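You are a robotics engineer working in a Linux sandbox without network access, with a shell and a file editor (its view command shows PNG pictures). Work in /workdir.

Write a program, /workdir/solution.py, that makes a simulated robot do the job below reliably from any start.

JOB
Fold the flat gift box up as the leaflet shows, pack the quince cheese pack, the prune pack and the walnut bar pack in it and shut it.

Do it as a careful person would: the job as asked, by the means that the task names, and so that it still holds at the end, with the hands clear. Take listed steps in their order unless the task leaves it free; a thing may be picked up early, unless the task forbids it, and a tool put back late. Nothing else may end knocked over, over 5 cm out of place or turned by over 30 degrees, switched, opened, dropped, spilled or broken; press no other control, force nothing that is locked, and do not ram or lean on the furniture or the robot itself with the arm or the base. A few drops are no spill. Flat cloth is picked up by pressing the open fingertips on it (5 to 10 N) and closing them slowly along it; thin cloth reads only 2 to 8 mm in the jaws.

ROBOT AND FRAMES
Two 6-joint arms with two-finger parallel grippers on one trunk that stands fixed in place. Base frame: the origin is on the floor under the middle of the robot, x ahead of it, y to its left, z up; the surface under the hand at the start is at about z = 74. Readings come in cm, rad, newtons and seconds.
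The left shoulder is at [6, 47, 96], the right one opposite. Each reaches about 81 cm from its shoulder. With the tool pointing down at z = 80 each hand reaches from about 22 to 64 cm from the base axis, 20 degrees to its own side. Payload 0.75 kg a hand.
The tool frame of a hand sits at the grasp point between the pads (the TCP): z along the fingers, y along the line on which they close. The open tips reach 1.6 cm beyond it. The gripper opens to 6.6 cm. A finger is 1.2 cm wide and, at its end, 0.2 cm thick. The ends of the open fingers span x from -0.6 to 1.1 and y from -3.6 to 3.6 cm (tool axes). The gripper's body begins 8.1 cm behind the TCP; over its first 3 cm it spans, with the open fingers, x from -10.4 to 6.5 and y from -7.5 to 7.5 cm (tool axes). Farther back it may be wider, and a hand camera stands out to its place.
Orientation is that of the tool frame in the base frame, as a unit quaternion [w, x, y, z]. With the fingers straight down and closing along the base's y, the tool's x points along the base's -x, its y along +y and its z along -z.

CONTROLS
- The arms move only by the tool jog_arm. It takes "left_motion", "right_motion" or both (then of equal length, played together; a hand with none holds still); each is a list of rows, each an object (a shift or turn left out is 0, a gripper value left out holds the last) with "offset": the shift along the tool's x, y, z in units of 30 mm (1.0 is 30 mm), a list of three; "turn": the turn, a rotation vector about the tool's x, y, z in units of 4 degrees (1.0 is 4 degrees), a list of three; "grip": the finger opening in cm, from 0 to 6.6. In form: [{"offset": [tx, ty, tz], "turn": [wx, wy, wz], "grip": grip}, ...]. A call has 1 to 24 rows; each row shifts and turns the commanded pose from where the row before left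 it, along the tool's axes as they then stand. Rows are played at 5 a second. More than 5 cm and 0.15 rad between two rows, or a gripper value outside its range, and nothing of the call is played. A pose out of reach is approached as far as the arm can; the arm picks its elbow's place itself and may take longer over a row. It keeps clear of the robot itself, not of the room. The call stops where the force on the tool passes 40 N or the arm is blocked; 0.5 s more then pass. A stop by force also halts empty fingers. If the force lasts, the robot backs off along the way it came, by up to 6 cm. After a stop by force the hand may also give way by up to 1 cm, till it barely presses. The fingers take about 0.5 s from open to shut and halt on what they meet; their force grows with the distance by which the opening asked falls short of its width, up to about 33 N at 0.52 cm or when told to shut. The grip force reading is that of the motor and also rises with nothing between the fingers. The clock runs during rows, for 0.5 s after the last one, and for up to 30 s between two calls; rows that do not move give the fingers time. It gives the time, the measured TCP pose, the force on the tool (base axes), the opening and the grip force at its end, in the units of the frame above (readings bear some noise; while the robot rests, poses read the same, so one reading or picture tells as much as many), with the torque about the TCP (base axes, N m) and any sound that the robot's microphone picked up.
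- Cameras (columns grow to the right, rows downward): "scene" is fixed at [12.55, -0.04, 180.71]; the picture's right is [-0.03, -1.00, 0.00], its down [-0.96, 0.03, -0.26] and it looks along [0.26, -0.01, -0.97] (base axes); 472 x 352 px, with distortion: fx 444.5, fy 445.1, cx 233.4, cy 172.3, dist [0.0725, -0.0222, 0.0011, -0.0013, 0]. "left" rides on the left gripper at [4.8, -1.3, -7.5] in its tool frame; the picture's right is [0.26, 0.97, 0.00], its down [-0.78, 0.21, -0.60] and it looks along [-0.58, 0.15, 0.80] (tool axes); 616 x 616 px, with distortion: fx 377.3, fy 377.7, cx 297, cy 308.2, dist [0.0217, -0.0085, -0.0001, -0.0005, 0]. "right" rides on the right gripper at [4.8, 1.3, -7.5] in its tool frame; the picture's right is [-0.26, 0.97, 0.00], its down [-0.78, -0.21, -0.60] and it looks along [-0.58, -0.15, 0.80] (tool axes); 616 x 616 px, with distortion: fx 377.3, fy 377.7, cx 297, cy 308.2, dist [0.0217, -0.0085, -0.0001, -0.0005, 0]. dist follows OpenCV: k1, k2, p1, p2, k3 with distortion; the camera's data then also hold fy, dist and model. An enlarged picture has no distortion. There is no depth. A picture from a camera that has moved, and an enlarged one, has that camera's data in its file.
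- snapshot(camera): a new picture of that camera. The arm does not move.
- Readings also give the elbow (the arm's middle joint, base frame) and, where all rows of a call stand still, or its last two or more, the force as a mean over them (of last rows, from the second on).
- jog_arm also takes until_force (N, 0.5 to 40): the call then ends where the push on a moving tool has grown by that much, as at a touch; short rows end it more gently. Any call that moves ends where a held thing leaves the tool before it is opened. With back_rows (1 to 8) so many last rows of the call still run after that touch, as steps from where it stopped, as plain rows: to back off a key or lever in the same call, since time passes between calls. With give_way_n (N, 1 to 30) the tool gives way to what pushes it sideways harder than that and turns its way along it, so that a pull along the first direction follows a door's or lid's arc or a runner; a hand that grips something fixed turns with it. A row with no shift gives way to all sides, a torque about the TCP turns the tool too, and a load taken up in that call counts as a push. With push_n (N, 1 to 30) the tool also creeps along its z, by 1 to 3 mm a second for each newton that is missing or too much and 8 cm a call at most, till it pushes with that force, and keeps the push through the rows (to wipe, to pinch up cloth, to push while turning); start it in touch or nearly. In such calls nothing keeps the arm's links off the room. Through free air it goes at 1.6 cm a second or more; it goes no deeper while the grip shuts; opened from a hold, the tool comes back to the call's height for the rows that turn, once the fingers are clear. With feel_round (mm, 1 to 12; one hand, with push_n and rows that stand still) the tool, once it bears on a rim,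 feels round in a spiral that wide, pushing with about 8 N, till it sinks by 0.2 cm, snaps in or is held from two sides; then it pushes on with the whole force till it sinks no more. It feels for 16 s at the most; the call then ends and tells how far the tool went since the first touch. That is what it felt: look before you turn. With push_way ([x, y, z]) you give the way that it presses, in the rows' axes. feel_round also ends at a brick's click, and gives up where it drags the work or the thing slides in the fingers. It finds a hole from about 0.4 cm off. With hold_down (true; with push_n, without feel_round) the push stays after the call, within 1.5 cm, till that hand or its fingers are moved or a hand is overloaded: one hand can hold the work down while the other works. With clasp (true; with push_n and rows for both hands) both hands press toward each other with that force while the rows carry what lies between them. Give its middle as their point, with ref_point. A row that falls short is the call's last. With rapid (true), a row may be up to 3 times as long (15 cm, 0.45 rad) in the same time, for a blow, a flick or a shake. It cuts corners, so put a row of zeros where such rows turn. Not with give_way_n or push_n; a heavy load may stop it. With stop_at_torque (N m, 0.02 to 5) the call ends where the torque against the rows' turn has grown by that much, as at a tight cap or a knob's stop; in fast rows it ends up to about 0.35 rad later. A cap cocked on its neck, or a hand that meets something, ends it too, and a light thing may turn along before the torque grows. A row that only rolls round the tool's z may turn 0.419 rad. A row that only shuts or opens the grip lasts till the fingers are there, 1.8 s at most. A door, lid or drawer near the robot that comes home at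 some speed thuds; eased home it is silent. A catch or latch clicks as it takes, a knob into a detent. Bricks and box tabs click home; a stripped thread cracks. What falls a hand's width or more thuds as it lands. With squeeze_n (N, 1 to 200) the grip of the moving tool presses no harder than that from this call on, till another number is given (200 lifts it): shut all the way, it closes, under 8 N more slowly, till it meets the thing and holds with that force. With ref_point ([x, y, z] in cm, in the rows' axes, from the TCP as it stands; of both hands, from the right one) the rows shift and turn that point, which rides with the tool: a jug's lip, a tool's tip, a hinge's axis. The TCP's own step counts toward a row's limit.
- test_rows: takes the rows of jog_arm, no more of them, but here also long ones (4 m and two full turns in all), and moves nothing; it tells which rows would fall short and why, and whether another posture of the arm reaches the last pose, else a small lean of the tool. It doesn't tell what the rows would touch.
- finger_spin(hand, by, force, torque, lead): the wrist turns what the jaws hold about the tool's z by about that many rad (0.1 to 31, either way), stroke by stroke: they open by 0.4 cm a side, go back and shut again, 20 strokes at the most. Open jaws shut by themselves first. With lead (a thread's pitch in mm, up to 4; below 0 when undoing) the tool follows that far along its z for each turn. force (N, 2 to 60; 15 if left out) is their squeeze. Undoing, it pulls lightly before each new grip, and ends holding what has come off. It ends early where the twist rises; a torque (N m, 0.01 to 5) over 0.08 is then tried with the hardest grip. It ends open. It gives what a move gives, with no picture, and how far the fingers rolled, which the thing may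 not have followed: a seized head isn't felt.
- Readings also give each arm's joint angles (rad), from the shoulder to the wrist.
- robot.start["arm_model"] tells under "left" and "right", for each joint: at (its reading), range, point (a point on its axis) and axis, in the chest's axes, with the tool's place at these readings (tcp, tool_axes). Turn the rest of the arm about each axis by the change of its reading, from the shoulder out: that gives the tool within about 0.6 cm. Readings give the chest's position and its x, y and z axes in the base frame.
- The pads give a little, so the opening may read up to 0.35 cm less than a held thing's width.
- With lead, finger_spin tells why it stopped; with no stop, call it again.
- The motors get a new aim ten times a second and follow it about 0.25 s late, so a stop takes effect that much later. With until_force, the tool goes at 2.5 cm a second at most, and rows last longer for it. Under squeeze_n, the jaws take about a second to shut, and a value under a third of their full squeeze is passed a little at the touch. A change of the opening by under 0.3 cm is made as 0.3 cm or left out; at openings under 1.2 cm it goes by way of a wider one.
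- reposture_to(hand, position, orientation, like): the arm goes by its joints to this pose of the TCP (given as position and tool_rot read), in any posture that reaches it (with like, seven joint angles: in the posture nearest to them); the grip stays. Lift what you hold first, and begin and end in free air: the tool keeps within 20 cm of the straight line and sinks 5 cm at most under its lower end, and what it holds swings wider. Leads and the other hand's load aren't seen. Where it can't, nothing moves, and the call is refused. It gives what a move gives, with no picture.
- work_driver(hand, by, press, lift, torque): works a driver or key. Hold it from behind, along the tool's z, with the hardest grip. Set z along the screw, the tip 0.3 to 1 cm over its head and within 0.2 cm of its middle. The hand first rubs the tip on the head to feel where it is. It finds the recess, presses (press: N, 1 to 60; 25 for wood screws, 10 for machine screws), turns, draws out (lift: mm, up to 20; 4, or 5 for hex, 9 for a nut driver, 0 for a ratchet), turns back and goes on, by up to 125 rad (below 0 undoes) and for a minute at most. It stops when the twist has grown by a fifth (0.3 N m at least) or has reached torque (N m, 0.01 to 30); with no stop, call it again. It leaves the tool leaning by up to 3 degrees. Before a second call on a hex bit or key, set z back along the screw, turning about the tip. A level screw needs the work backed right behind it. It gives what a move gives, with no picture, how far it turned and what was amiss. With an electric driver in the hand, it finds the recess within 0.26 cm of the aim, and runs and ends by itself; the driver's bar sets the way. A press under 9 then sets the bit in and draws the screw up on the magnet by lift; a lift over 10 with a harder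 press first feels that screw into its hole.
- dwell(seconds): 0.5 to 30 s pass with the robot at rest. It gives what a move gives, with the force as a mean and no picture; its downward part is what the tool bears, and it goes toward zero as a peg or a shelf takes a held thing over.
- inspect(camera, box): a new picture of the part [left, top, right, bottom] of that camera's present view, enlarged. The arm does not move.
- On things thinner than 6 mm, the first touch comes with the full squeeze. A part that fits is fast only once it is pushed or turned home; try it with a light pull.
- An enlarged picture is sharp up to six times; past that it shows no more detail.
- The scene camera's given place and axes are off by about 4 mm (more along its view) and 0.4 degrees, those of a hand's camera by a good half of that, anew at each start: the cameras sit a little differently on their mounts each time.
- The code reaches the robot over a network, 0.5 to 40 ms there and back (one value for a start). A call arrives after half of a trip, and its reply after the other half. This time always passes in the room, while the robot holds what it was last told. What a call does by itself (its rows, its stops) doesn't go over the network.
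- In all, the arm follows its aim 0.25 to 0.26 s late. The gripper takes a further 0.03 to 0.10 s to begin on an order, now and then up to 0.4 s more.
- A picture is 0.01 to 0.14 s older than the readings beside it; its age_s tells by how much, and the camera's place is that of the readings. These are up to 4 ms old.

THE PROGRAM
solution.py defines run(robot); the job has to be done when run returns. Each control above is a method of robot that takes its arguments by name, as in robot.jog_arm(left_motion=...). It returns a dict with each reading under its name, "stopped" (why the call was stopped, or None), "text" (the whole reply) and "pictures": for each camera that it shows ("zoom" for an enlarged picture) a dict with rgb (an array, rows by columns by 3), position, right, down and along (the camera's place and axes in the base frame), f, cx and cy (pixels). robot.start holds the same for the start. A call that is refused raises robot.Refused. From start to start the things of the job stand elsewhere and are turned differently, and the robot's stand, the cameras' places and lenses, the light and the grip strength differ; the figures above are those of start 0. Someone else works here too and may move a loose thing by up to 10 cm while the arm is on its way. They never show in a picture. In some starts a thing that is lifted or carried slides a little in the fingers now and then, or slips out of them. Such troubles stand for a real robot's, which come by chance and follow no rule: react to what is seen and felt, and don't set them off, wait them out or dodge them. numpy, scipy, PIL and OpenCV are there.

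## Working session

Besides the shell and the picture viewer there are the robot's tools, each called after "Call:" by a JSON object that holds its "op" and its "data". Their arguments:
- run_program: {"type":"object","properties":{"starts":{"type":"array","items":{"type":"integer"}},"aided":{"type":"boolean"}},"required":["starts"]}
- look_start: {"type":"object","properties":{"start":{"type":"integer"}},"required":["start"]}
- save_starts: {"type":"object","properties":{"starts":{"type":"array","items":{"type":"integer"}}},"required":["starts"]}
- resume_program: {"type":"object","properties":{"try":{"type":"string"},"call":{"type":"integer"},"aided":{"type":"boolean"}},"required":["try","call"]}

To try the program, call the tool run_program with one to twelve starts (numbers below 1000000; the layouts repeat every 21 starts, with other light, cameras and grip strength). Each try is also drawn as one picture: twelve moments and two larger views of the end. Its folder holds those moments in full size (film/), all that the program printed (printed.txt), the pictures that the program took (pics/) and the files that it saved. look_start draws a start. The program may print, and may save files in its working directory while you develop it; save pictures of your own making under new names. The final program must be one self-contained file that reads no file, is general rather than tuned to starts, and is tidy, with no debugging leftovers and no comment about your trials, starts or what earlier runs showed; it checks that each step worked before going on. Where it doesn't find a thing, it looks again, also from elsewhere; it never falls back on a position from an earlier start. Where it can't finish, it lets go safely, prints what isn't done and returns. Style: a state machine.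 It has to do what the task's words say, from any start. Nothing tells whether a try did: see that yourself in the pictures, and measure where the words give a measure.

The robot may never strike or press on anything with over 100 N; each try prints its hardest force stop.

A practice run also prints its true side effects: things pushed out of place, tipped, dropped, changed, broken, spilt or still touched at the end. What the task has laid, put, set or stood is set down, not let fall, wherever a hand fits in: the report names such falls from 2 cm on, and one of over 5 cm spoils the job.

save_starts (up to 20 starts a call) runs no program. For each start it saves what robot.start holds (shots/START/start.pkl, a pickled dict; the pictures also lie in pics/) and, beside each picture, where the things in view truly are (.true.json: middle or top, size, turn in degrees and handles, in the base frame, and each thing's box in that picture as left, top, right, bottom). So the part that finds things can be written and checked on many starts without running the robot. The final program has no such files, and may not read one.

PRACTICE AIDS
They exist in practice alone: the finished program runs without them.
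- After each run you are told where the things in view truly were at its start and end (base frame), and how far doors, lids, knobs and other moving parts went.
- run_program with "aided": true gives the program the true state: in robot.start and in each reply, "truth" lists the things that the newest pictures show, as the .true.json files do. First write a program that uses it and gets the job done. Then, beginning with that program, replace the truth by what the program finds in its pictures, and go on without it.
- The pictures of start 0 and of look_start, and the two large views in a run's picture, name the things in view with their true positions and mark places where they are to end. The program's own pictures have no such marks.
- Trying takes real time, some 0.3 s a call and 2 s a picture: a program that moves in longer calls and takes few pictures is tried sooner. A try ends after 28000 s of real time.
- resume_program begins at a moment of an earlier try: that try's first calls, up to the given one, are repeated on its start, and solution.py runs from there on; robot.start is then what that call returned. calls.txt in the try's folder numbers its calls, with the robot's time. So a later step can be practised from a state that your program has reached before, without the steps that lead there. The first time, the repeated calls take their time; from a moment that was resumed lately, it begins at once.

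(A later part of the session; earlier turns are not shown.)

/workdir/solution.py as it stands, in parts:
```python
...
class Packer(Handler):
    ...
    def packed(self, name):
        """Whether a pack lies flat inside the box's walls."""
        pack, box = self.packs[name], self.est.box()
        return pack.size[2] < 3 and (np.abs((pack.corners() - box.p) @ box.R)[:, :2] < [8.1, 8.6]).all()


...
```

Call:
{"op": "run_program", "data": {"starts": [86,87,88,89,90,91,92,93,94,95,96,97]}}

```text
start 86: the program ran to its end; ended at 1150 s after 545 calls; force stops 0; side effects: none; picture: runs/065_start86/film.png
truly, at the start (base frame, cm): flat gift box middle [32.3, 3.9, 74.1], turned 11.0 degrees; quince cheese pack middle [26.3, -44.6, 75.1], turned 72.0 degrees; flat gift box inside top [32.3, 4.0, 74.3], turned 11.0 degrees; prune pack middle [30.3, -29.4, 75.1], turned -116.0 degrees; walnut bar pack middle [43.8, -42.8, 75.0], turned -3.0 degrees; flat gift box left side middle [21.3, 1.8, 74.1], turned to 0.0 degrees (shut 90.0, open 0.0); flat gift box front wall middle [34.5, -7.7, 74.1], turned to -0.0 degrees (shut 90.0, open 0.0); flat gift box left front ear middle [23.5, -9.7, 74.1], turned to -0.0 degrees (shut 90.0, open 0.0); flat gift box wall top middle [35.0, -10.5, 74.1], turned to -0.0 degrees (shut 90.0, open 0.0); flat gift box back wall middle [30.2, 15.4, 74.1], turned to -0.0 degrees (shut 90.0, open 0.0); flat gift box right side middle [43.4, 5.9, 74.1], turned to 0.0 degrees (shut 90.0, open 0.0); flat gift box inner wall middle [35.5, -13.3, 74.1], turned to 0.0 degrees (shut 90.0, open 0.0); flat gift box left back ear middle [19.2, 13.3, 74.1], turned to 0.0 degrees (shut 90.0, open 0.0); flat gift box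 right front ear middle [45.5, -5.7, 74.1], turned to -0.0 degrees (shut 90.0, open 0.0); flat gift box right back ear middle [41.2, 17.4, 74.1], turned to 0.0 degrees (shut 90.0, open 0.0); flat gift box lid middle [28.2, 26.4, 74.1], turned to 0.0 degrees (shut 90.0, open 0.0)
truly, at the end (base frame, cm): flat gift box inside top [35.6, -8.0, 74.3], turned -6.0 degrees; flat gift box wall top middle [34.7, -17.0, 79.3], turned to 89.6 degrees (shut 90.0, open 0.0); flat gift box front wall middle [34.7, -17.3, 76.7], turned to 89.4 degrees (shut 90.0, open 0.0); flat gift box inner wall middle [34.7, -16.6, 76.7], turned to 89.6 degrees (shut 90.0, open 0.0); flat gift box lid flap middle [34.8, -16.2, 76.5], turned to 86.1 degrees (shut 90.0, open 0.0); flat gift box lid middle [35.7, -7.5, 78.9], turned to 93.8 degrees (shut 90.0, open 0.0); flat gift box left side middle [27.0, -7.3, 76.7], turned to 89.6 degrees (shut 90.0, open 0.0); flat gift box left lid wing middle [27.6, -7.0, 76.9], turned to 92.6 degrees (shut 90.0, open 0.0); flat gift box right side middle [44.2, -9.0, 76.7], turned to 89.6 degrees (shut 90.0, open 0.0); flat gift box right lid wing middle [43.7, -8.6, 76.9], turned to 91.1 degrees (shut 90.0, open 0.0)
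truly, parts that move: flat gift box left side turns from 90 (shut) to 0 (open) degrees: 0 at the start, 0 to 147.8 on the way, 89.6 at the end; flat gift box front wall turns from 90 (shut) to 0 (open) degrees: -0 at the start, -1.3 to 90.4 on the way, 89.4 at the end; flat gift box left front ear turns from 90 (shut) to 0 (open) degrees: -0 at the start, -32.2 to 150.6 on the way, 89.6 at the end; flat gift box wall top turns from 90 (shut) to 0 (open) degrees: -0 at the start, -3.3 to 97.1 on the way, 89.6 at the end; flat gift box back wall turns from 90 (shut) to 0 (open) degrees: -0 at the start, -2.1 to 90.6 on the way, 88.3 at the end; flat gift box right side turns from 90 (shut) to 0 (open) degrees: 0 at the start, 0 to 146.2 on the way, 89.6 at the end; flat gift box inner wall turns from 90 (shut) to 0 (open) degrees: 0 at the start, -6.7 to 111.3 on the way, 89.6 at the end; flat gift box left back ear turns from 90 (shut) to 0 (open) degrees: 0 at the start, -32.1 to 156.9 on the way, 90.2 at the end
The box is folded, packed and shut.

start 87: the program ran to its end; ended at 1269 s after 615 calls; force stops 1, the hardest at 40 N; side effects: none; picture: runs/065_start87/film.png
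truly, at the start (base frame, cm): flat gift box middle [39.6, 4.9, 74.1], turned -27.0 degrees; quince cheese pack middle [40.3, -20.4, 75.1], turned -167.0 degrees; flat gift box inside top [39.7, 5.1, 74.3], turned -27.0 degrees; prune pack middle [28.4, -23.5, 75.1], turned -88.0 degrees; walnut bar pack middle [48.8, -29.6, 75.0], turned -5.0 degrees; flat gift box left side middle [29.6, 10.0, 74.1], turned to 0.0 degrees (shut 90.0, open 0.0); flat gift box left front ear middle [24.3, -0.5, 74.1], turned to -0.0 degrees (shut 90.0, open 0.0); flat gift box front wall middle [34.3, -5.5, 74.1], turned to -0.0 degrees (shut 90.0, open 0.0); flat gift box left back ear middle [34.9, 20.4, 74.1], turned to 0.0 degrees (shut 90.0, open 0.0); flat gift box right front ear middle [44.3, -10.6, 74.1], turned to -0.0 degrees (shut 90.0, open 0.0); flat gift box wall top middle [33.0, -8.1, 74.1], turned to -0.0 degrees (shut 90.0, open 0.0); flat gift box inner wall middle [31.7, -10.7, 74.1], turned to 0.0 degrees (shut 90.0, open 0.0); flat gift box back wall middle [44.9, 15.4, 74.1], turned to -0.0 degrees (shut 90.0, open 0.0); flat gift box right side middle [49.6, -0.1, 74.1], turned to 0.0 degrees (shut 90.0, open 0.0); flat gift box left lid wing middle [41.0, 30.3, 74.1], turned to 0.0 degrees (shut 90.0, open 0.0); flat gift box right back ear middle [54.8, 10.3, 74.1], turned to 0.0 degrees (shut 90.0, open 0.0)
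truly, at the end (base frame, cm): flat gift box wall top middle [37.1, -15.2, 79.3], turned to 88.5 degrees (shut 90.0, open 0.0); flat gift box front wall middle [37.1, -15.5, 76.7], turned to 89.4 degrees (shut 90.0, open 0.0); flat gift box inner wall middle [37.1, -14.8, 76.8], turned to 90.7 degrees (shut 90.0, open 0.0); flat gift box lid flap middle [37.1, -14.4, 77.0], turned to 87.0 degrees (shut 90.0, open 0.0); flat gift box lid middle [37.2, -5.6, 79.2], turned to 92.7 degrees (shut 90.0, open 0.0); flat gift box left lid wing middle [28.9, -5.9, 77.2], turned to 89.1 degrees (shut 90.0, open 0.0); flat gift box left side middle [28.5, -6.3, 76.7], turned to 89.3 degrees (shut 90.0, open 0.0)
truly, parts that move: flat gift box left side turns from 90 (shut) to 0 (open) degrees: 0 at the start, 0 to 146.9 on the way, 89.3 at the end; flat gift box left front ear turns from 90 (shut) to 0 (open) degrees: -0 at the start, -28.1 to 150.4 on the way, 89.6 at the end; flat gift box front wall turns from 90 (shut) to 0 (open) degrees: -0 at the start, -2.6 to 90.5 on the way, 89.4 at the end; flat gift box left back ear turns from 90 (shut) to 0 (open) degrees: 0 at the start, -28 to 157.7 on the way, 89.6 at the end; flat gift box right front ear turns from 90 (shut) to 0 (open) degrees: -0 at the start, -29.1 to 149.5 on the way, 89.6 at the end; flat gift box wall top turns from 90 (shut) to 0 (open) degrees: -0 at the start, -1.9 to 97.2 on the way, 88.5 at the end; flat gift box inner wall turns from 90 (shut) to 0 (open) degrees: 0 at the start, -4 to 104 on the way, 90.7 at the end; flat gift box back wall turns from 90 (shut) to 0 (open) degrees: -0 at the start, -2.1 to 90.6 on the way, 87.6 at the end
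The box is folded, packed and shut.

start 88: the program ran to its end; ended at 1247 s after 600 calls; force stops 1, the hardest at 40 N; side effects: none; picture: runs/065_start88/film.png
truly, at the start (base frame, cm): flat gift box middle [33.0, 15.4, 74.1], turned -26.0 degrees; quince cheese pack middle [25.8, -31.3, 75.1], turned 14.0 degrees; flat gift box inside top [33.1, 15.6, 74.3], turned -26.0 degrees; prune pack middle [28.7, -18.6, 75.1], turned -90.0 degrees; walnut bar pack middle [42.6, -15.8, 75.0], turned -29.0 degrees; flat gift box front wall middle [27.8, 4.9, 74.1], turned to -0.0 degrees (shut 90.0, open 0.0); flat gift box right side middle [43.1, 10.5, 74.1], turned to 0.0 degrees (shut 90.0, open 0.0); flat gift box right front ear middle [37.9, -0.1, 74.1], turned to -0.0 degrees (shut 90.0, open 0.0); flat gift box left side middle [22.9, 20.4, 74.1], turned to 0.0 degrees (shut 90.0, open 0.0); flat gift box wall top middle [26.5, 2.3, 74.1], turned to -0.0 degrees (shut 90.0, open 0.0); flat gift box back wall middle [38.2, 25.9, 74.1], turned to -0.0 degrees (shut 90.0, open 0.0); flat gift box inner wall middle [25.3, -0.2, 74.1], turned to 0.0 degrees (shut 90.0, open 0.0); flat gift box left front ear middle [17.8, 9.8, 74.1], turned to -0.0 degrees (shut 90.0, open 0.0); flat gift box right back ear middle [48.2, 20.9, 74.1], turned to 0.0 degrees (shut 90.0, open 0.0); flat gift box left back ear middle [28.1, 30.8, 74.1], turned to 0.0 degrees (shut 90.0, open 0.0); flat gift box lid middle [43.1, 36.0, 74.1], turned to 0.0 degrees (shut 90.0, open 0.0)
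truly, at the end (base frame, cm): flat gift box wall top middle [37.1, -13.7, 79.3], turned to 89.9 degrees (shut 90.0, open 0.0); flat gift box front wall middle [37.1, -14.0, 76.7], turned to 89.4 degrees (shut 90.0, open 0.0); flat gift box back wall middle [37.0, 4.4, 76.7], turned to 87.6 degrees (shut 90.0, open 0.0); flat gift box inner wall middle [37.1, -13.3, 76.7], turned to 89.3 degrees (shut 90.0, open 0.0); flat gift box lid flap middle [37.1, -12.9, 76.9], turned to 86.5 degrees (shut 90.0, open 0.0)
truly, parts that move: flat gift box front wall turns from 90 (shut) to 0 (open) degrees: -0 at the start, -1.4 to 90.5 on the way, 89.4 at the end; flat gift box right side turns from 90 (shut) to 0 (open) degrees: 0 at the start, 0 to 147.3 on the way, 89.4 at the end; flat gift box right front ear turns from 90 (shut) to 0 (open) degrees: -0 at the start, -29.8 to 150.5 on the way, 89.6 at the end; flat gift box left side turns from 90 (shut) to 0 (open) degrees: 0 at the start, 0 to 157.9 on the way, 90.2 at the end; flat gift box wall top turns from 90 (shut) to 0 (open) degrees: -0 at the start, -1.8 to 97.8 on the way, 89.9 at the end; flat gift box back wall turns from 90 (shut) to 0 (open) degrees: -0 at the start, -4 to 90.5 on the way, 87.6 at the end; flat gift box inner wall turns from 90 (shut) to 0 (open) degrees: 0 at the start, -10.2 to 110.9 on the way, 89.3 at the end; flat gift box left front ear turns from 90 (shut) to 0 (open) degrees: -0 at the start, -69 to 150.2 on the way, 89.6 at the end
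The box is folded, packed and shut.

start 89: the program ran to its end; ended at 1209 s after 582 calls; force stops 0; side effects: none; picture: runs/065_start89/film.png
truly, at the start (base frame, cm): flat gift box middle [33.8, 5.1, 74.1], turned -8.0 degrees; quince cheese pack middle [29.9, -26.1, 75.1], turned -164.0 degrees; flat gift box inside top [33.8, 5.3, 74.3], turned -8.0 degrees; prune pack middle [32.3, -41.4, 75.1], turned -73.0 degrees; walnut bar pack middle [42.2, -21.1, 75.0], turned 80.0 degrees; flat gift box front wall middle [32.1, -6.5, 74.1], turned to -0.0 degrees (shut 90.0, open 0.0); flat gift box left front ear middle [21.0, -4.9, 74.1], turned to -0.0 degrees (shut 90.0, open 0.0); flat gift box wall top middle [31.7, -9.3, 74.1], turned to -0.0 degrees (shut 90.0, open 0.0); flat gift box left side middle [22.6, 6.7, 74.1], turned to 0.0 degrees (shut 90.0, open 0.0); flat gift box inner wall middle [31.3, -12.1, 74.1], turned to 0.0 degrees (shut 90.0, open 0.0); flat gift box right front ear middle [43.2, -8.1, 74.1], turned to -0.0 degrees (shut 90.0, open 0.0); flat gift box right side middle [44.9, 3.6, 74.1], turned to 0.0 degrees (shut 90.0, open 0.0); flat gift box back wall middle [35.4, 16.8, 74.1], turned to -0.0 degrees (shut 90.0, open 0.0); flat gift box left back ear middle [24.3, 18.3, 74.1], turned to 0.0 degrees (shut 90.0, open 0.0); flat gift box right back ear middle [46.5, 15.1, 74.1], turned to 0.0 degrees (shut 90.0, open 0.0); flat gift box lid middle [37.0, 27.8, 74.1], turned to 0.0 degrees (shut 90.0, open 0.0)
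truly, at the end (base frame, cm): flat gift box inside top [36.6, -7.4, 74.3], turned -1.0 degrees; flat gift box wall top middle [36.3, -16.4, 79.3], turned to 88.2 degrees (shut 90.0, open 0.0); flat gift box front wall middle [36.3, -16.7, 76.7], turned to 89.4 degrees (shut 90.0, open 0.0); flat gift box inner wall middle [36.4, -16.0, 76.8], turned to 91.0 degrees (shut 90.0, open 0.0); flat gift box lid flap middle [36.4, -15.6, 76.5], turned to 86.2 degrees (shut 90.0, open 0.0); flat gift box lid middle [36.6, -6.9, 78.9], turned to 93.7 degrees (shut 90.0, open 0.0); flat gift box left side middle [27.9, -7.3, 76.7], turned to 89.6 degrees (shut 90.0, open 0.0); flat gift box left lid wing middle [28.5, -7.0, 76.9], turned to 92.8 degrees (shut 90.0, open 0.0); flat gift box right side middle [45.2, -7.8, 76.7], turned to 89.6 degrees (shut 90.0, open 0.0); flat gift box right lid wing middle [44.8, -7.4, 76.9], turned to 90.0 degrees (shut 90.0, open 0.0)
truly, parts that move: flat gift box front wall turns from 90 (shut) to 0 (open) degrees: -0 at the start, -0.4 to 90.5 on the way, 89.4 at the end; flat gift box left front ear turns from 90 (shut) to 0 (open) degrees: -0 at the start, -52.3 to 150.8 on the way, 89.6 at the end; flat gift box wall top turns from 90 (shut) to 0 (open) degrees: -0 at the start, -0.3 to 95.1 on the way, 88.2 at the end; flat gift box left side turns from 90 (shut) to 0 (open) degrees: 0 at the start, 0 to 152.9 on the way, 89.6 at the end; flat gift box inner wall turns from 90 (shut) to 0 (open) degrees: 0 at the start, -7.2 to 110.7 on the way, 91 at the end; flat gift box right front ear turns from 90 (shut) to 0 (open) degrees: -0 at the start, -26.7 to 151.4 on the way, 89.6 at the end; flat gift box right side turns from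 90 (shut) to 0 (open) degrees: 0 at the start, 0 to 145.9 on the way, 89.6 at the end; flat gift box back wall turns from 90 (shut) to 0 (open) degrees: -0 at the start, -2.1 to 90.6 on the way, 88.4 at the end
The box is folded, packed and shut.

start 90: the program ran to its end; ended at 1137 s after 562 calls; force stops 0; side effects: none; picture: runs/065_start90/film.png
truly, at the start (base frame, cm): flat gift box middle [40.5, 8.1, 74.1], turned -19.0 degrees; quince cheese pack middle [38.3, -21.9, 75.1], turned 1.0 degrees; flat gift box inside top [40.5, 8.2, 74.3], turned -19.0 degrees; prune pack middle [40.8, -35.4, 75.1], turned 69.0 degrees; walnut bar pack middle [52.0, -18.3, 75.0], turned -28.0 degrees; flat gift box left side middle [29.9, 11.8, 74.1], turned to 0.0 degrees (shut 90.0, open 0.0); flat gift box front wall middle [36.6, -3.0, 74.1], turned to -0.0 degrees (shut 90.0, open 0.0); flat gift box left front ear middle [26.1, 0.6, 74.1], turned to -0.0 degrees (shut 90.0, open 0.0); flat gift box wall top middle [35.7, -5.7, 74.1], turned to -0.0 degrees (shut 90.0, open 0.0); flat gift box back wall middle [44.3, 19.2, 74.1], turned to -0.0 degrees (shut 90.0, open 0.0); flat gift box inner wall middle [34.8, -8.4, 74.1], turned to 0.0 degrees (shut 90.0, open 0.0); flat gift box left back ear middle [33.7, 22.8, 74.1], turned to 0.0 degrees (shut 90.0, open 0.0); flat gift box right side middle [51.1, 4.4, 74.1], turned to 0.0 degrees (shut 90.0, open 0.0); flat gift box right front ear middle [47.2, -6.7, 74.1], turned to -0.0 degrees (shut 90.0, open 0.0); flat gift box right back ear middle [54.9, 15.4, 74.1], turned to 0.0 degrees (shut 90.0, open 0.0); flat gift box lid middle [48.0, 29.7, 74.1], turned to 0.0 degrees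 (shut 90.0, open 0.0)
truly, at the end (base frame, cm): flat gift box middle [37.1, -7.0, 74.1], turned -1.0 degrees; flat gift box wall top middle [37.0, -15.8, 79.3], turned to 88.2 degrees (shut 90.0, open 0.0); flat gift box front wall middle [37.0, -16.1, 76.7], turned to 89.4 degrees (shut 90.0, open 0.0); flat gift box lid flap middle [37.0, -15.0, 77.5], turned to 88.0 degrees (shut 90.0, open 0.0); flat gift box inner wall middle [37.0, -15.4, 76.8], turned to 91.0 degrees (shut 90.0, open 0.0); flat gift box lid middle [37.1, -6.2, 79.4], turned to 91.5 degrees (shut 90.0, open 0.0); flat gift box left lid wing middle [29.0, -6.5, 77.4], turned to 91.5 degrees (shut 90.0, open 0.0); flat gift box left side middle [28.5, -6.8, 76.7], turned to 90.2 degrees (shut 90.0, open 0.0); flat gift box right lid wing middle [45.3, -6.7, 77.4], turned to 92.0 degrees (shut 90.0, open 0.0)
truly, parts that move: flat gift box left side turns from 90 (shut) to 0 (open) degrees: 0 at the start, 0 to 152.2 on the way, 90.2 at the end; flat gift box front wall turns from 90 (shut) to 0 (open) degrees: -0 at the start, -0.5 to 90.5 on the way, 89.4 at the end; flat gift box left front ear turns from 90 (shut) to 0 (open) degrees: -0 at the start, -50 to 151.7 on the way, 89.6 at the end; flat gift box wall top turns from 90 (shut) to 0 (open) degrees: -0 at the start, -3.3 to 95.7 on the way, 88.2 at the end; flat gift box back wall turns from 90 (shut) to 0 (open) degrees: -0 at the start, -2.1 to 90.6 on the way, 87.5 at the end; flat gift box inner wall turns from 90 (shut) to 0 (open) degrees: 0 at the start, -7.3 to 110 on the way, 91 at the end; flat gift box left back ear turns from 90 (shut) to 0 (open) degrees: 0 at the start, -50 to 157 on the way, 89.5 at the end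; flat gift box right side turns from 90 (shut) to 0 (open) degrees: 0 at the start, 0 to 146.7 on the way, 89.2 at the end
The box is folded, packed and shut.

start 91: the program ran to its end; ended at 1191 s after 595 calls; force stops 0; side effects: none; picture: runs/065_start91/film.png
truly, at the start (base frame, cm): flat gift box middle [26.2, 8.6, 74.1], turned -11.0 degrees; quince cheese pack middle [26.8, -17.3, 75.1], turned 14.0 degrees; flat gift box inside top [26.3, 8.8, 74.3], turned -11.0 degrees; prune pack middle [30.2, -28.1, 75.1], turned -146.0 degrees; walnut bar pack middle [44.7, -28.8, 75.0], turned -144.0 degrees; flat gift box right side middle [37.3, 6.5, 74.1], turned to 0.0 degrees (shut 90.0, open 0.0); flat gift box right back ear middle [39.4, 18.0, 74.1], turned to 0.0 degrees (shut 90.0, open 0.0); flat gift box right front ear middle [35.0, -5.0, 74.1], turned to -0.0 degrees (shut 90.0, open 0.0); flat gift box back wall middle [28.4, 20.1, 74.1], turned to -0.0 degrees (shut 90.0, open 0.0); flat gift box front wall middle [24.0, -2.9, 74.1], turned to -0.0 degrees (shut 90.0, open 0.0); flat gift box wall top middle [23.5, -5.7, 74.1], turned to -0.0 degrees (shut 90.0, open 0.0); flat gift box left side middle [15.2, 10.7, 74.1], turned to 0.0 degrees (shut 90.0, open 0.0); flat gift box inner wall middle [23.0, -8.5, 74.1], turned to 0.0 degrees (shut 90.0, open 0.0); flat gift box left back ear middle [17.4, 22.2, 74.1], turned to 0.0 degrees (shut 90.0, open 0.0); flat gift box right lid wing middle [40.6, 29.6, 74.1], turned to 0.0 degrees (shut 90.0, open 0.0); box leaflet middle [62.3, 19.7, 87.3], turned -73.0 degrees
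truly, at the end (base frame, cm): flat gift box wall top middle [36.9, -14.1, 79.3], turned to 85.6 degrees (shut 90.0, open 0.0); flat gift box front wall middle [37.0, -14.4, 76.7], turned to 89.5 degrees (shut 90.0, open 0.0); flat gift box inner wall middle [36.9, -13.7, 76.8], turned to 93.6 degrees (shut 90.0, open 0.0); flat gift box lid flap middle [36.9, -13.3, 76.9], turned to 86.9 degrees (shut 90.0, open 0.0); flat gift box left side middle [27.5, -6.1, 76.7], turned to 89.4 degrees (shut 90.0, open 0.0); flat gift box left lid wing middle [27.9, -5.7, 77.1], turned to 90.5 degrees (shut 90.0, open 0.0); flat gift box lid middle [36.0, -4.6, 79.1], turned to 93.0 degrees (shut 90.0, open 0.0); box leaflet middle [62.5, 19.7, 87.3], turned -74.0 degrees
truly, parts that move: flat gift box right side turns from 90 (shut) to 0 (open) degrees: 0 at the start, 0 to 146.2 on the way, 89.4 at the end; flat gift box right back ear turns from 90 (shut) to 0 (open) degrees: 0 at the start, -27.8 to 158.3 on the way, 90 at the end; flat gift box right front ear turns from 90 (shut) to 0 (open) degrees: -0 at the start, -27.8 to 149.9 on the way, 89.6 at the end; flat gift box back wall turns from 90 (shut) to 0 (open) degrees: -0 at the start, -2.2 to 90.6 on the way, 87.9 at the end; flat gift box front wall turns from 90 (shut) to 0 (open) degrees: -0 at the start, -1.5 to 90.4 on the way, 89.5 at the end; flat gift box wall top turns from 90 (shut) to 0 (open) degrees: -0 at the start, -0.2 to 93.2 on the way, 85.6 at the end; flat gift box left side turns from 90 (shut) to 0 (open) degrees: 0 at the start, 0 to 145.8 on the way, 89.4 at the end; flat gift box inner wall turns from 90 (shut) to 0 (open) degrees: 0 at the start, -12.3 to 109.3 on the way, 93.6 at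 the end
The box is folded, packed and shut.

start 92: the program ran to its end; ended at 1119 s after 503 calls; force stops 0; side effects: none; picture: runs/065_start92/film.png
truly, at the start (base frame, cm): flat gift box middle [41.7, 14.9, 74.1], turned 19.0 degrees; quince cheese pack middle [51.5, -31.0, 75.1], turned -104.0 degrees; flat gift box inside top [41.7, 15.0, 74.3], turned 19.0 degrees; prune pack middle [39.8, -31.9, 75.1], turned -149.0 degrees; walnut bar pack middle [44.9, -17.0, 75.0], turned 144.0 degrees; flat gift box left side middle [31.1, 11.3, 74.1], turned to 0.0 degrees (shut 90.0, open 0.0); flat gift box left front ear middle [34.9, 0.2, 74.1], turned to -0.0 degrees (shut 90.0, open 0.0); flat gift box front wall middle [45.5, 3.8, 74.1], turned to -0.0 degrees (shut 90.0, open 0.0); flat gift box left back ear middle [27.4, 22.3, 74.1], turned to 0.0 degrees (shut 90.0, open 0.0); flat gift box wall top middle [46.4, 1.0, 74.1], turned to -0.0 degrees (shut 90.0, open 0.0); flat gift box back wall middle [38.0, 26.0, 74.1], turned to -0.0 degrees (shut 90.0, open 0.0); flat gift box inner wall middle [47.3, -1.7, 74.1], turned to 0.0 degrees (shut 90.0, open 0.0); flat gift box right side middle [52.4, 18.5, 74.1], turned to 0.0 degrees (shut 90.0, open 0.0); flat gift box right front ear middle [56.1, 7.3, 74.1], turned to -0.0 degrees (shut 90.0, open 0.0); flat gift box right back ear middle [48.6, 29.5, 74.1], turned to 0.0 degrees (shut 90.0, open 0.0); flat gift box left lid wing middle [24.6, 33.6, 74.1], turned to 0.0 degrees (shut 90.0, open 0.0)
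truly, at the end (base frame, cm): flat gift box middle [37.6, -6.4, 74.1], turned -6.0 degrees; flat gift box wall top middle [36.7, -15.2, 79.3], turned to 89.7 degrees (shut 90.0, open 0.0); flat gift box front wall middle [36.7, -15.5, 76.7], turned to 89.4 degrees (shut 90.0, open 0.0); flat gift box lid flap middle [36.8, -14.4, 77.4], turned to 87.9 degrees (shut 90.0, open 0.0); flat gift box inner wall middle [36.8, -14.8, 76.7], turned to 89.5 degrees (shut 90.0, open 0.0)
truly, parts that move: flat gift box left side turns from 90 (shut) to 0 (open) degrees: 0 at the start, 0 to 147.8 on the way, 89.2 at the end; flat gift box left front ear turns from 90 (shut) to 0 (open) degrees: -0 at the start, -32.1 to 151.1 on the way, 89.6 at the end; flat gift box front wall turns from 90 (shut) to 0 (open) degrees: -0 at the start, -0.7 to 90.5 on the way, 89.4 at the end; flat gift box left back ear turns from 90 (shut) to 0 (open) degrees: 0 at the start, -32 to 154.9 on the way, 89.4 at the end; flat gift box wall top turns from 90 (shut) to 0 (open) degrees: -0 at the start, -1.4 to 97.2 on the way, 89.7 at the end; flat gift box back wall turns from 90 (shut) to 0 (open) degrees: -0 at the start, -2.1 to 90.5 on the way, 87.5 at the end; flat gift box inner wall turns from 90 (shut) to 0 (open) degrees: 0 at the start, -6 to 105 on the way, 89.5 at the end; flat gift box right side turns from 90 (shut) to 0 (open) degrees: 0 at the start, 0 to 147 on the way, 89.2 at the end
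The box is folded, packed and shut.

start 93: the program ran to its end; ended at 1199 s after 585 calls; force stops 0; side effects: none; picture: runs/065_start93/film.png
truly, at the start (base frame, cm): flat gift box middle [46.2, 8.3, 74.1], turned -14.0 degrees; quince cheese pack middle [35.4, -18.5, 75.1], turned -65.0 degrees; flat gift box inside top [46.2, 8.5, 74.3], turned -14.0 degrees; prune pack middle [41.1, -34.3, 75.1], turned -165.0 degrees; walnut bar pack middle [49.0, -23.0, 75.0], turned 125.0 degrees; flat gift box left front ear middle [32.4, -0.3, 74.1], turned to -0.0 degrees (shut 90.0, open 0.0); flat gift box left side middle [35.3, 11.1, 74.1], turned to 0.0 degrees (shut 90.0, open 0.0); flat gift box inner wall middle [41.9, -8.6, 74.1], turned to 0.0 degrees (shut 90.0, open 0.0); flat gift box wall top middle [42.6, -5.8, 74.1], turned to -0.0 degrees (shut 90.0, open 0.0); flat gift box front wall middle [43.3, -3.1, 74.1], turned to -0.0 degrees (shut 90.0, open 0.0); flat gift box left back ear middle [38.2, 22.4, 74.1], turned to 0.0 degrees (shut 90.0, open 0.0); flat gift box right front ear middle [54.2, -5.8, 74.1], turned to -0.0 degrees (shut 90.0, open 0.0); flat gift box back wall middle [49.1, 19.7, 74.1], turned to -0.0 degrees (shut 90.0, open 0.0); flat gift box right side middle [57.1, 5.5, 74.1], turned to 0.0 degrees (shut 90.0, open 0.0); flat gift box left lid wing middle [42.1, 33.4, 74.1], turned to 0.0 degrees (shut 90.0, open 0.0); flat gift box right back ear middle [59.9, 16.9, 74.1], turned to 0.0 degrees (shut 90.0, open 0.0)
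truly, at the end (base frame, cm): flat gift box middle [37.3, -6.0, 74.1], turned 1.0 degrees; flat gift box wall top middle [37.5, -14.8, 79.3], turned to 89.5 degrees (shut 90.0, open 0.0); flat gift box left front ear middle [31.8, -14.9, 76.7], turned to 89.6 degrees (shut 90.0, open 0.0); flat gift box front wall middle [37.5, -15.2, 76.7], turned to 89.4 degrees (shut 90.0, open 0.0); flat gift box inner wall middle [37.5, -14.5, 76.7], turned to 89.7 degrees (shut 90.0, open 0.0); flat gift box lid flap middle [37.5, -14.0, 76.9], turned to 86.8 degrees (shut 90.0, open 0.0); flat gift box lid middle [37.3, -5.3, 79.1], turned to 93.0 degrees (shut 90.0, open 0.0); flat gift box left side middle [28.7, -6.2, 76.7], turned to 89.6 degrees (shut 90.0, open 0.0); flat gift box left lid wing middle [29.1, -5.8, 77.1], turned to 88.9 degrees (shut 90.0, open 0.0)
truly, parts that move: flat gift box left front ear turns from 90 (shut) to 0 (open) degrees: -0 at the start, -43.4 to 150.2 on the way, 89.6 at the end; flat gift box left side turns from 90 (shut) to 0 (open) degrees: 0 at the start, 0 to 150.5 on the way, 89.6 at the end; flat gift box inner wall turns from 90 (shut) to 0 (open) degrees: 0 at the start, -4.9 to 100.7 on the way, 89.7 at the end; flat gift box wall top turns from 90 (shut) to 0 (open) degrees: -0 at the start, -2 to 94.6 on the way, 89.5 at the end; flat gift box front wall turns from 90 (shut) to 0 (open) degrees: -0 at the start, -1.5 to 90.5 on the way, 89.4 at the end; flat gift box left back ear turns from 90 (shut) to 0 (open) degrees: 0 at the start, -43.4 to 157.5 on the way, 89.5 at the end; flat gift box right front ear turns from 90 (shut) to 0 (open) degrees: -0 at the start, -27.6 to 148.7 on the way, 89.6 at the end; flat gift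 box back wall turns from 90 (shut) to 0 (open) degrees: -0 at the start, -2 to 90.6 on the way, 87.7 at the end
The box is folded, packed and shut.

start 94: the program ran to its end; ended at 1158 s after 535 calls; force stops 0; side effects: none; picture: runs/065_start94/film.png
truly, at the start (base frame, cm): flat gift box middle [43.8, -0.8, 74.1], turned 18.0 degrees; quince cheese pack middle [26.1, -21.6, 75.1], turned 92.0 degrees; flat gift box inside top [43.7, -0.6, 74.3], turned 18.0 degrees; prune pack middle [38.3, -33.3, 75.1], turned 83.0 degrees; walnut bar pack middle [52.8, -30.9, 75.0], turned -129.0 degrees; flat gift box left back ear middle [29.5, 6.9, 74.1], turned to 0.0 degrees (shut 90.0, open 0.0); flat gift box left side middle [33.1, -4.2, 74.1], turned to 0.0 degrees (shut 90.0, open 0.0); flat gift box back wall middle [40.2, 10.4, 74.1], turned to -0.0 degrees (shut 90.0, open 0.0); flat gift box left lid wing middle [26.9, 18.2, 74.1], turned to 0.0 degrees (shut 90.0, open 0.0); flat gift box left front ear middle [36.7, -15.4, 74.1], turned to -0.0 degrees (shut 90.0, open 0.0); flat gift box lid middle [36.7, 21.0, 74.1], turned to 0.0 degrees (shut 90.0, open 0.0); flat gift box front wall middle [47.4, -12.0, 74.1], turned to -0.0 degrees (shut 90.0, open 0.0); flat gift box right back ear middle [50.8, 13.8, 74.1], turned to 0.0 degrees (shut 90.0, open 0.0); flat gift box right side middle [54.4, 2.7, 74.1], turned to 0.0 degrees (shut 90.0, open 0.0); flat gift box wall top middle [48.2, -14.7, 74.1], turned to -0.0 degrees (shut 90.0, open 0.0); flat gift box inner wall middle [49.1, -17.4, 74.1], turned to 0.0 degrees (shut 90.0, open 0.0)
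truly, at the end (base frame, cm): flat gift box middle [37.4, -7.7, 74.1], turned 1.0 degrees; flat gift box wall top middle [37.5, -16.6, 79.3], turned to 88.4 degrees (shut 90.0, open 0.0); flat gift box front wall middle [37.5, -16.9, 76.7], turned to 89.4 degrees (shut 90.0, open 0.0); flat gift box lid flap middle [37.5, -15.8, 77.5], turned to 88.1 degrees (shut 90.0, open 0.0)
truly, parts that move: flat gift box left back ear turns from 90 (shut) to 0 (open) degrees: 0 at the start, -27.9 to 157 on the way, 89.4 at the end; flat gift box left side turns from 90 (shut) to 0 (open) degrees: 0 at the start, 0 to 146.9 on the way, 89.1 at the end; flat gift box back wall turns from 90 (shut) to 0 (open) degrees: -0 at the start, -2.2 to 90.6 on the way, 87.4 at the end; flat gift box left lid wing turns from 90 (shut) to 0 (open) degrees: 0 at the start, 0 to 154.8 on the way, 91.7 at the end; flat gift box left front ear turns from 90 (shut) to 0 (open) degrees: -0 at the start, -28 to 150.5 on the way, 89.6 at the end; flat gift box lid turns from 90 (shut) to 0 (open) degrees: 0 at the start, -2.4 to 91.4 on the way, 91.4 at the end; flat gift box front wall turns from 90 (shut) to 0 (open) degrees: -0 at the start, -1 to 90.5 on the way, 89.4 at the end; flat gift box right back ear turns from 90 (shut) to 0 (open) degrees: 0 at the start, -26.4 to 156.2 on the way, 89.4 at the end
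The box is folded, packed and shut.

start 95: the program ran to its end; ended at 1252 s after 592 calls; force stops 1, the hardest at 40 N; side effects: none; picture: runs/065_start95/film.png
truly, at the start (base frame, cm): flat gift box middle [35.4, 10.3, 74.1], turned -28.0 degrees; quince cheese pack middle [26.6, -18.5, 75.1], turned -26.0 degrees; flat gift box inside top [35.5, 10.4, 74.3], turned -28.0 degrees; prune pack middle [56.6, -30.6, 75.1], turned 46.0 degrees; walnut bar pack middle [43.4, -16.1, 75.0], turned 82.0 degrees; flat gift box front wall middle [29.9, -0.1, 74.1], turned to -0.0 degrees (shut 90.0, open 0.0); flat gift box left side middle [25.5, 15.6, 74.1], turned to -0.0 degrees (shut 90.0, open 0.0); flat gift box right side middle [45.3, 5.0, 74.1], turned to 0.0 degrees (shut 90.0, open 0.0); flat gift box right front ear middle [39.8, -5.3, 74.1], turned to -0.0 degrees (shut 90.0, open 0.0); flat gift box wall top middle [28.6, -2.6, 74.1], turned to -0.0 degrees (shut 90.0, open 0.0); flat gift box inner wall middle [27.2, -5.1, 74.1], turned to 0.0 degrees (shut 90.0, open 0.0); flat gift box back wall middle [41.0, 20.6, 74.1], turned to -0.0 degrees (shut 90.0, open 0.0); flat gift box left front ear middle [20.0, 5.2, 74.1], turned to -0.0 degrees (shut 90.0, open 0.0); flat gift box left back ear middle [31.0, 25.9, 74.1], turned to 0.0 degrees (shut 90.0, open 0.0); flat gift box right back ear middle [50.8, 15.3, 74.1], turned to 0.0 degrees (shut 90.0, open 0.0); flat gift box lid middle [46.2, 30.5, 74.1], turned to 0.0 degrees (shut 90.0, open 0.0)
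truly, at the end (base frame, cm): flat gift box middle [36.7, -4.7, 74.1], turned 0.0 degrees; flat gift box wall top middle [36.8, -13.6, 79.3], turned to 86.3 degrees (shut 90.0, open 0.0); flat gift box front wall middle [36.8, -13.9, 76.7], turned to 89.4 degrees (shut 90.0, open 0.0); flat gift box inner wall middle [36.8, -13.2, 76.8], turned to 92.9 degrees (shut 90.0, open 0.0); flat gift box lid flap middle [36.8, -12.7, 76.7], turned to 86.2 degrees (shut 90.0, open 0.0); flat gift box back wall middle [36.6, 4.5, 76.7], turned to 87.9 degrees (shut 90.0, open 0.0)
truly, parts that move: flat gift box front wall turns from 90 (shut) to 0 (open) degrees: -0 at the start, -1.4 to 90.5 on the way, 89.4 at the end; flat gift box left side turns from 90 (shut) to 0 (open) degrees: -0 at the start, -0 to 155.4 on the way, 89.5 at the end; flat gift box right side turns from 90 (shut) to 0 (open) degrees: 0 at the start, 0 to 146.7 on the way, 89.5 at the end; flat gift box right front ear turns from 90 (shut) to 0 (open) degrees: -0 at the start, -27.9 to 150.6 on the way, 89.6 at the end; flat gift box wall top turns from 90 (shut) to 0 (open) degrees: -0 at the start, -2.1 to 93.5 on the way, 86.3 at the end; flat gift box inner wall turns from 90 (shut) to 0 (open) degrees: 0 at the start, -6.4 to 111.6 on the way, 92.9 at the end; flat gift box back wall turns from 90 (shut) to 0 (open) degrees: -0 at the start, -2.1 to 90.5 on the way, 87.9 at the end; flat gift box left front ear turns from 90 (shut) to 0 (open) degrees: -0 at the start, -60.8 to 151.5 on the way, 89.6 at the end
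The box is folded, packed and shut.

start 96: the program ran to its end; ended at 1099 s after 518 calls; force stops 0; side effects: none; picture: runs/065_start96/film.png
truly, at the start (base frame, cm): flat gift box middle [44.8, 9.1, 74.1], turned 17.0 degrees; quince cheese pack middle [26.4, -35.2, 75.1], turned -54.0 degrees; flat gift box inside top [44.7, 9.2, 74.3], turned 17.0 degrees; prune pack middle [46.2, -30.2, 75.1], turned -14.0 degrees; walnut bar pack middle [25.2, -8.9, 75.0], turned -92.0 degrees; flat gift box left side middle [34.0, 5.8, 74.1], turned to 0.0 degrees (shut 90.0, open 0.0); flat gift box left front ear middle [37.5, -5.5, 74.1], turned to -0.0 degrees (shut 90.0, open 0.0); flat gift box front wall middle [48.2, -2.1, 74.1], turned to -0.0 degrees (shut 90.0, open 0.0); flat gift box left back ear middle [30.6, 16.9, 74.1], turned to 0.0 degrees (shut 90.0, open 0.0); flat gift box wall top middle [49.1, -4.9, 74.1], turned to -0.0 degrees (shut 90.0, open 0.0); flat gift box inner wall middle [49.9, -7.6, 74.1], turned to 0.0 degrees (shut 90.0, open 0.0); flat gift box back wall middle [41.3, 20.3, 74.1], turned to -0.0 degrees (shut 90.0, open 0.0); flat gift box right side middle [55.5, 12.4, 74.1], turned to 0.0 degrees (shut 90.0, open 0.0); flat gift box right front ear middle [58.9, 1.1, 74.1], turned to -0.0 degrees (shut 90.0, open 0.0); flat gift box left lid wing middle [28.2, 28.3, 74.1], turned to 0.0 degrees (shut 90.0, open 0.0); flat gift box right back ear middle [52.0, 23.5, 74.1], turned to 0.0 degrees (shut 90.0, open 0.0)
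truly, at the end (base frame, cm): flat gift box middle [36.6, -5.6, 74.1], turned 1.0 degrees; flat gift box wall top middle [36.7, -14.4, 79.3], turned to 88.3 degrees (shut 90.0, open 0.0); flat gift box front wall middle [36.7, -14.7, 76.7], turned to 89.4 degrees (shut 90.0, open 0.0); flat gift box lid flap middle [36.7, -13.6, 77.6], turned to 88.3 degrees (shut 90.0, open 0.0); flat gift box inner wall middle [36.7, -14.0, 76.8], turned to 90.9 degrees (shut 90.0, open 0.0); flat gift box lid middle [36.6, -4.8, 79.5], turned to 91.1 degrees (shut 90.0, open 0.0); flat gift box left lid wing middle [28.5, -5.3, 77.5], turned to 92.6 degrees (shut 90.0, open 0.0); flat gift box left side middle [27.9, -5.7, 76.7], turned to 89.5 degrees (shut 90.0, open 0.0); flat gift box back wall middle [36.5, 3.7, 76.7], turned to 87.4 degrees (shut 90.0, open 0.0)
truly, parts that move: flat gift box left side turns from 90 (shut) to 0 (open) degrees: 0 at the start, 0 to 149.4 on the way, 89.5 at the end; flat gift box left front ear turns from 90 (shut) to 0 (open) degrees: -0 at the start, -38.7 to 150.6 on the way, 89.6 at the end; flat gift box front wall turns from 90 (shut) to 0 (open) degrees: -0 at the start, -1.1 to 90.5 on the way, 89.4 at the end; flat gift box left back ear turns from 90 (shut) to 0 (open) degrees: 0 at the start, -38.6 to 154.8 on the way, 89.4 at the end; flat gift box wall top turns from 90 (shut) to 0 (open) degrees: -0 at the start, -2 to 97.1 on the way, 88.3 at the end; flat gift box inner wall turns from 90 (shut) to 0 (open) degrees: 0 at the start, -8.8 to 108.5 on the way, 90.9 at the end; flat gift box back wall turns from 90 (shut) to 0 (open) degrees: -0 at the start, -2.1 to 90.5 on the way, 87.4 at the end; flat gift box right side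 turns from 90 (shut) to 0 (open) degrees: 0 at the start, 0 to 146.4 on the way, 89.1 at the end
The box is folded, packed and shut.

start 97: the program ran to its end; ended at 1169 s after 570 calls; force stops 1, the hardest at 40 N; side effects: none; picture: runs/065_start97/film.png
truly, at the start (base frame, cm): flat gift box middle [34.7, 21.3, 74.1], turned -9.0 degrees; quince cheese pack middle [26.4, -19.4, 75.1], turned 146.0 degrees; flat gift box inside top [34.7, 21.4, 74.3], turned -9.0 degrees; prune pack middle [37.3, -14.6, 75.1], turned -95.0 degrees; walnut bar pack middle [54.0, -13.6, 75.0], turned 131.0 degrees; flat gift box inner wall middle [31.9, 4.0, 74.1], turned to 0.0 degrees (shut 90.0, open 0.0); flat gift box wall top middle [32.3, 6.8, 74.1], turned to -0.0 degrees (shut 90.0, open 0.0); flat gift box front wall middle [32.8, 9.7, 74.1], turned to -0.0 degrees (shut 90.0, open 0.0); flat gift box left front ear middle [21.7, 11.5, 74.1], turned to -0.0 degrees (shut 90.0, open 0.0); flat gift box right front ear middle [43.9, 7.9, 74.1], turned to -0.0 degrees (shut 90.0, open 0.0); flat gift box left side middle [23.6, 23.1, 74.1], turned to 0.0 degrees (shut 90.0, open 0.0); flat gift box right side middle [45.7, 19.5, 74.1], turned to 0.0 degrees (shut 90.0, open 0.0); flat gift box back wall middle [36.5, 32.8, 74.1], turned to -0.0 degrees (shut 90.0, open 0.0); flat gift box left back ear middle [25.5, 34.6, 74.1], turned to 0.0 degrees (shut 90.0, open 0.0)
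truly, at the end (base frame, cm): flat gift box wall top middle [35.9, -14.5, 79.3], turned to 88.7 degrees (shut 90.0, open 0.0); flat gift box front wall middle [35.9, -14.8, 76.7], turned to 89.4 degrees (shut 90.0, open 0.0); flat gift box inner wall middle [35.9, -14.1, 76.8], turned to 90.5 degrees (shut 90.0, open 0.0); flat gift box lid flap middle [35.8, -13.7, 76.9], turned to 87.4 degrees (shut 90.0, open 0.0); flat gift box lid middle [35.2, -5.0, 79.1], turned to 92.5 degrees (shut 90.0, open 0.0); flat gift box left side middle [26.6, -6.2, 76.7], turned to 89.3 degrees (shut 90.0, open 0.0); flat gift box left lid wing middle [27.1, -5.9, 77.1], turned to 91.7 degrees (shut 90.0, open 0.0)
truly, parts that move: flat gift box inner wall turns from 90 (shut) to 0 (open) degrees: 0 at the start, -5.8 to 111.6 on the way, 90.5 at the end; flat gift box wall top turns from 90 (shut) to 0 (open) degrees: -0 at the start, -3.6 to 97.1 on the way, 88.7 at the end; flat gift box front wall turns from 90 (shut) to 0 (open) degrees: -0 at the start, -1.1 to 90.5 on the way, 89.4 at the end; flat gift box left front ear turns from 90 (shut) to 0 (open) degrees: -0 at the start, -28.1 to 150.3 on the way, 89.6 at the end; flat gift box right front ear turns from 90 (shut) to 0 (open) degrees: -0 at the start, -27.3 to 150.2 on the way, 89.6 at the end; flat gift box left side turns from 90 (shut) to 0 (open) degrees: 0 at the start, 0 to 146.9 on the way, 89.3 at the end; flat gift box right side turns from 90 (shut) to 0 (open) degrees: 0 at the start, 0 to 146.1 on the way, 89.3 at the end; flat gift box back wall turns from 90 (shut) to 0 (open) degrees: -0 at the start, -2.1 to 90.5 on the way, 88.3 at the end
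The box is folded, packed and shut.
```

```bash
cd /workdir/dev; md5sum ../solution.py; ./ends 065; cp /tmp/a.png /tmp/ends.png; python3 - <<'E'
import glob,cv2,numpy as np
ims=[]
for d in sorted(glob.glob('/workdir/runs/065_*')):
    z=sorted(glob.glob(d+'/pics/*_zoom.png'),key=lambda f:int(f.split('/')[-1].split('_')[0]))
    num=lambda f:int(f.split('/')[-1].split('_')[0])
    last=num(z[-1]); f=[x for x in z if num(x)<last-15][-1]
    im=cv2.resize(cv2.imread(f),(400,300),interpolation=cv2.INTER_AREA); cv2.putText(im,d.split('/')[-1],(3,14),0,.5,(0,255,255),1); ims.append(im)
cv2.imwrite('/tmp/packed.png',np.vstack([np.hstack(ims[i:i+4]) for i in range(0,12,4)]))
E
ls ../runs/065_start87; for d in ../runs/065_*; do echo "$(basename $d) recoveries: $(( ($(grep -c reposture_to $d/calls.txt) - 2) / 2 ))  $(grep -vE '^[0-9]+ [0-9.]+ s [a-z_]+$' $d/calls.txt | cut -c1-110 | tr '\n' '|')"; done
```

```text
452fd440f80e94b3fede5cc7377d93ec  ../solution.py
calls.txt
film
film.png
pics
printed.txt
solution.py
065_start86 recoveries: 0  
065_start87 recoveries: 2  
065_start88 recoveries: 1  
065_start89 recoveries: 1  
065_start90 recoveries: 0  
065_start91 recoveries: 0  
065_start92 recoveries: 0  
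065_start93 recoveries: 0  
065_start94 recoveries: 0  
065_start95 recoveries: 1  
065_start96 recoveries: 1  
065_start97 recoveries: 1  
```

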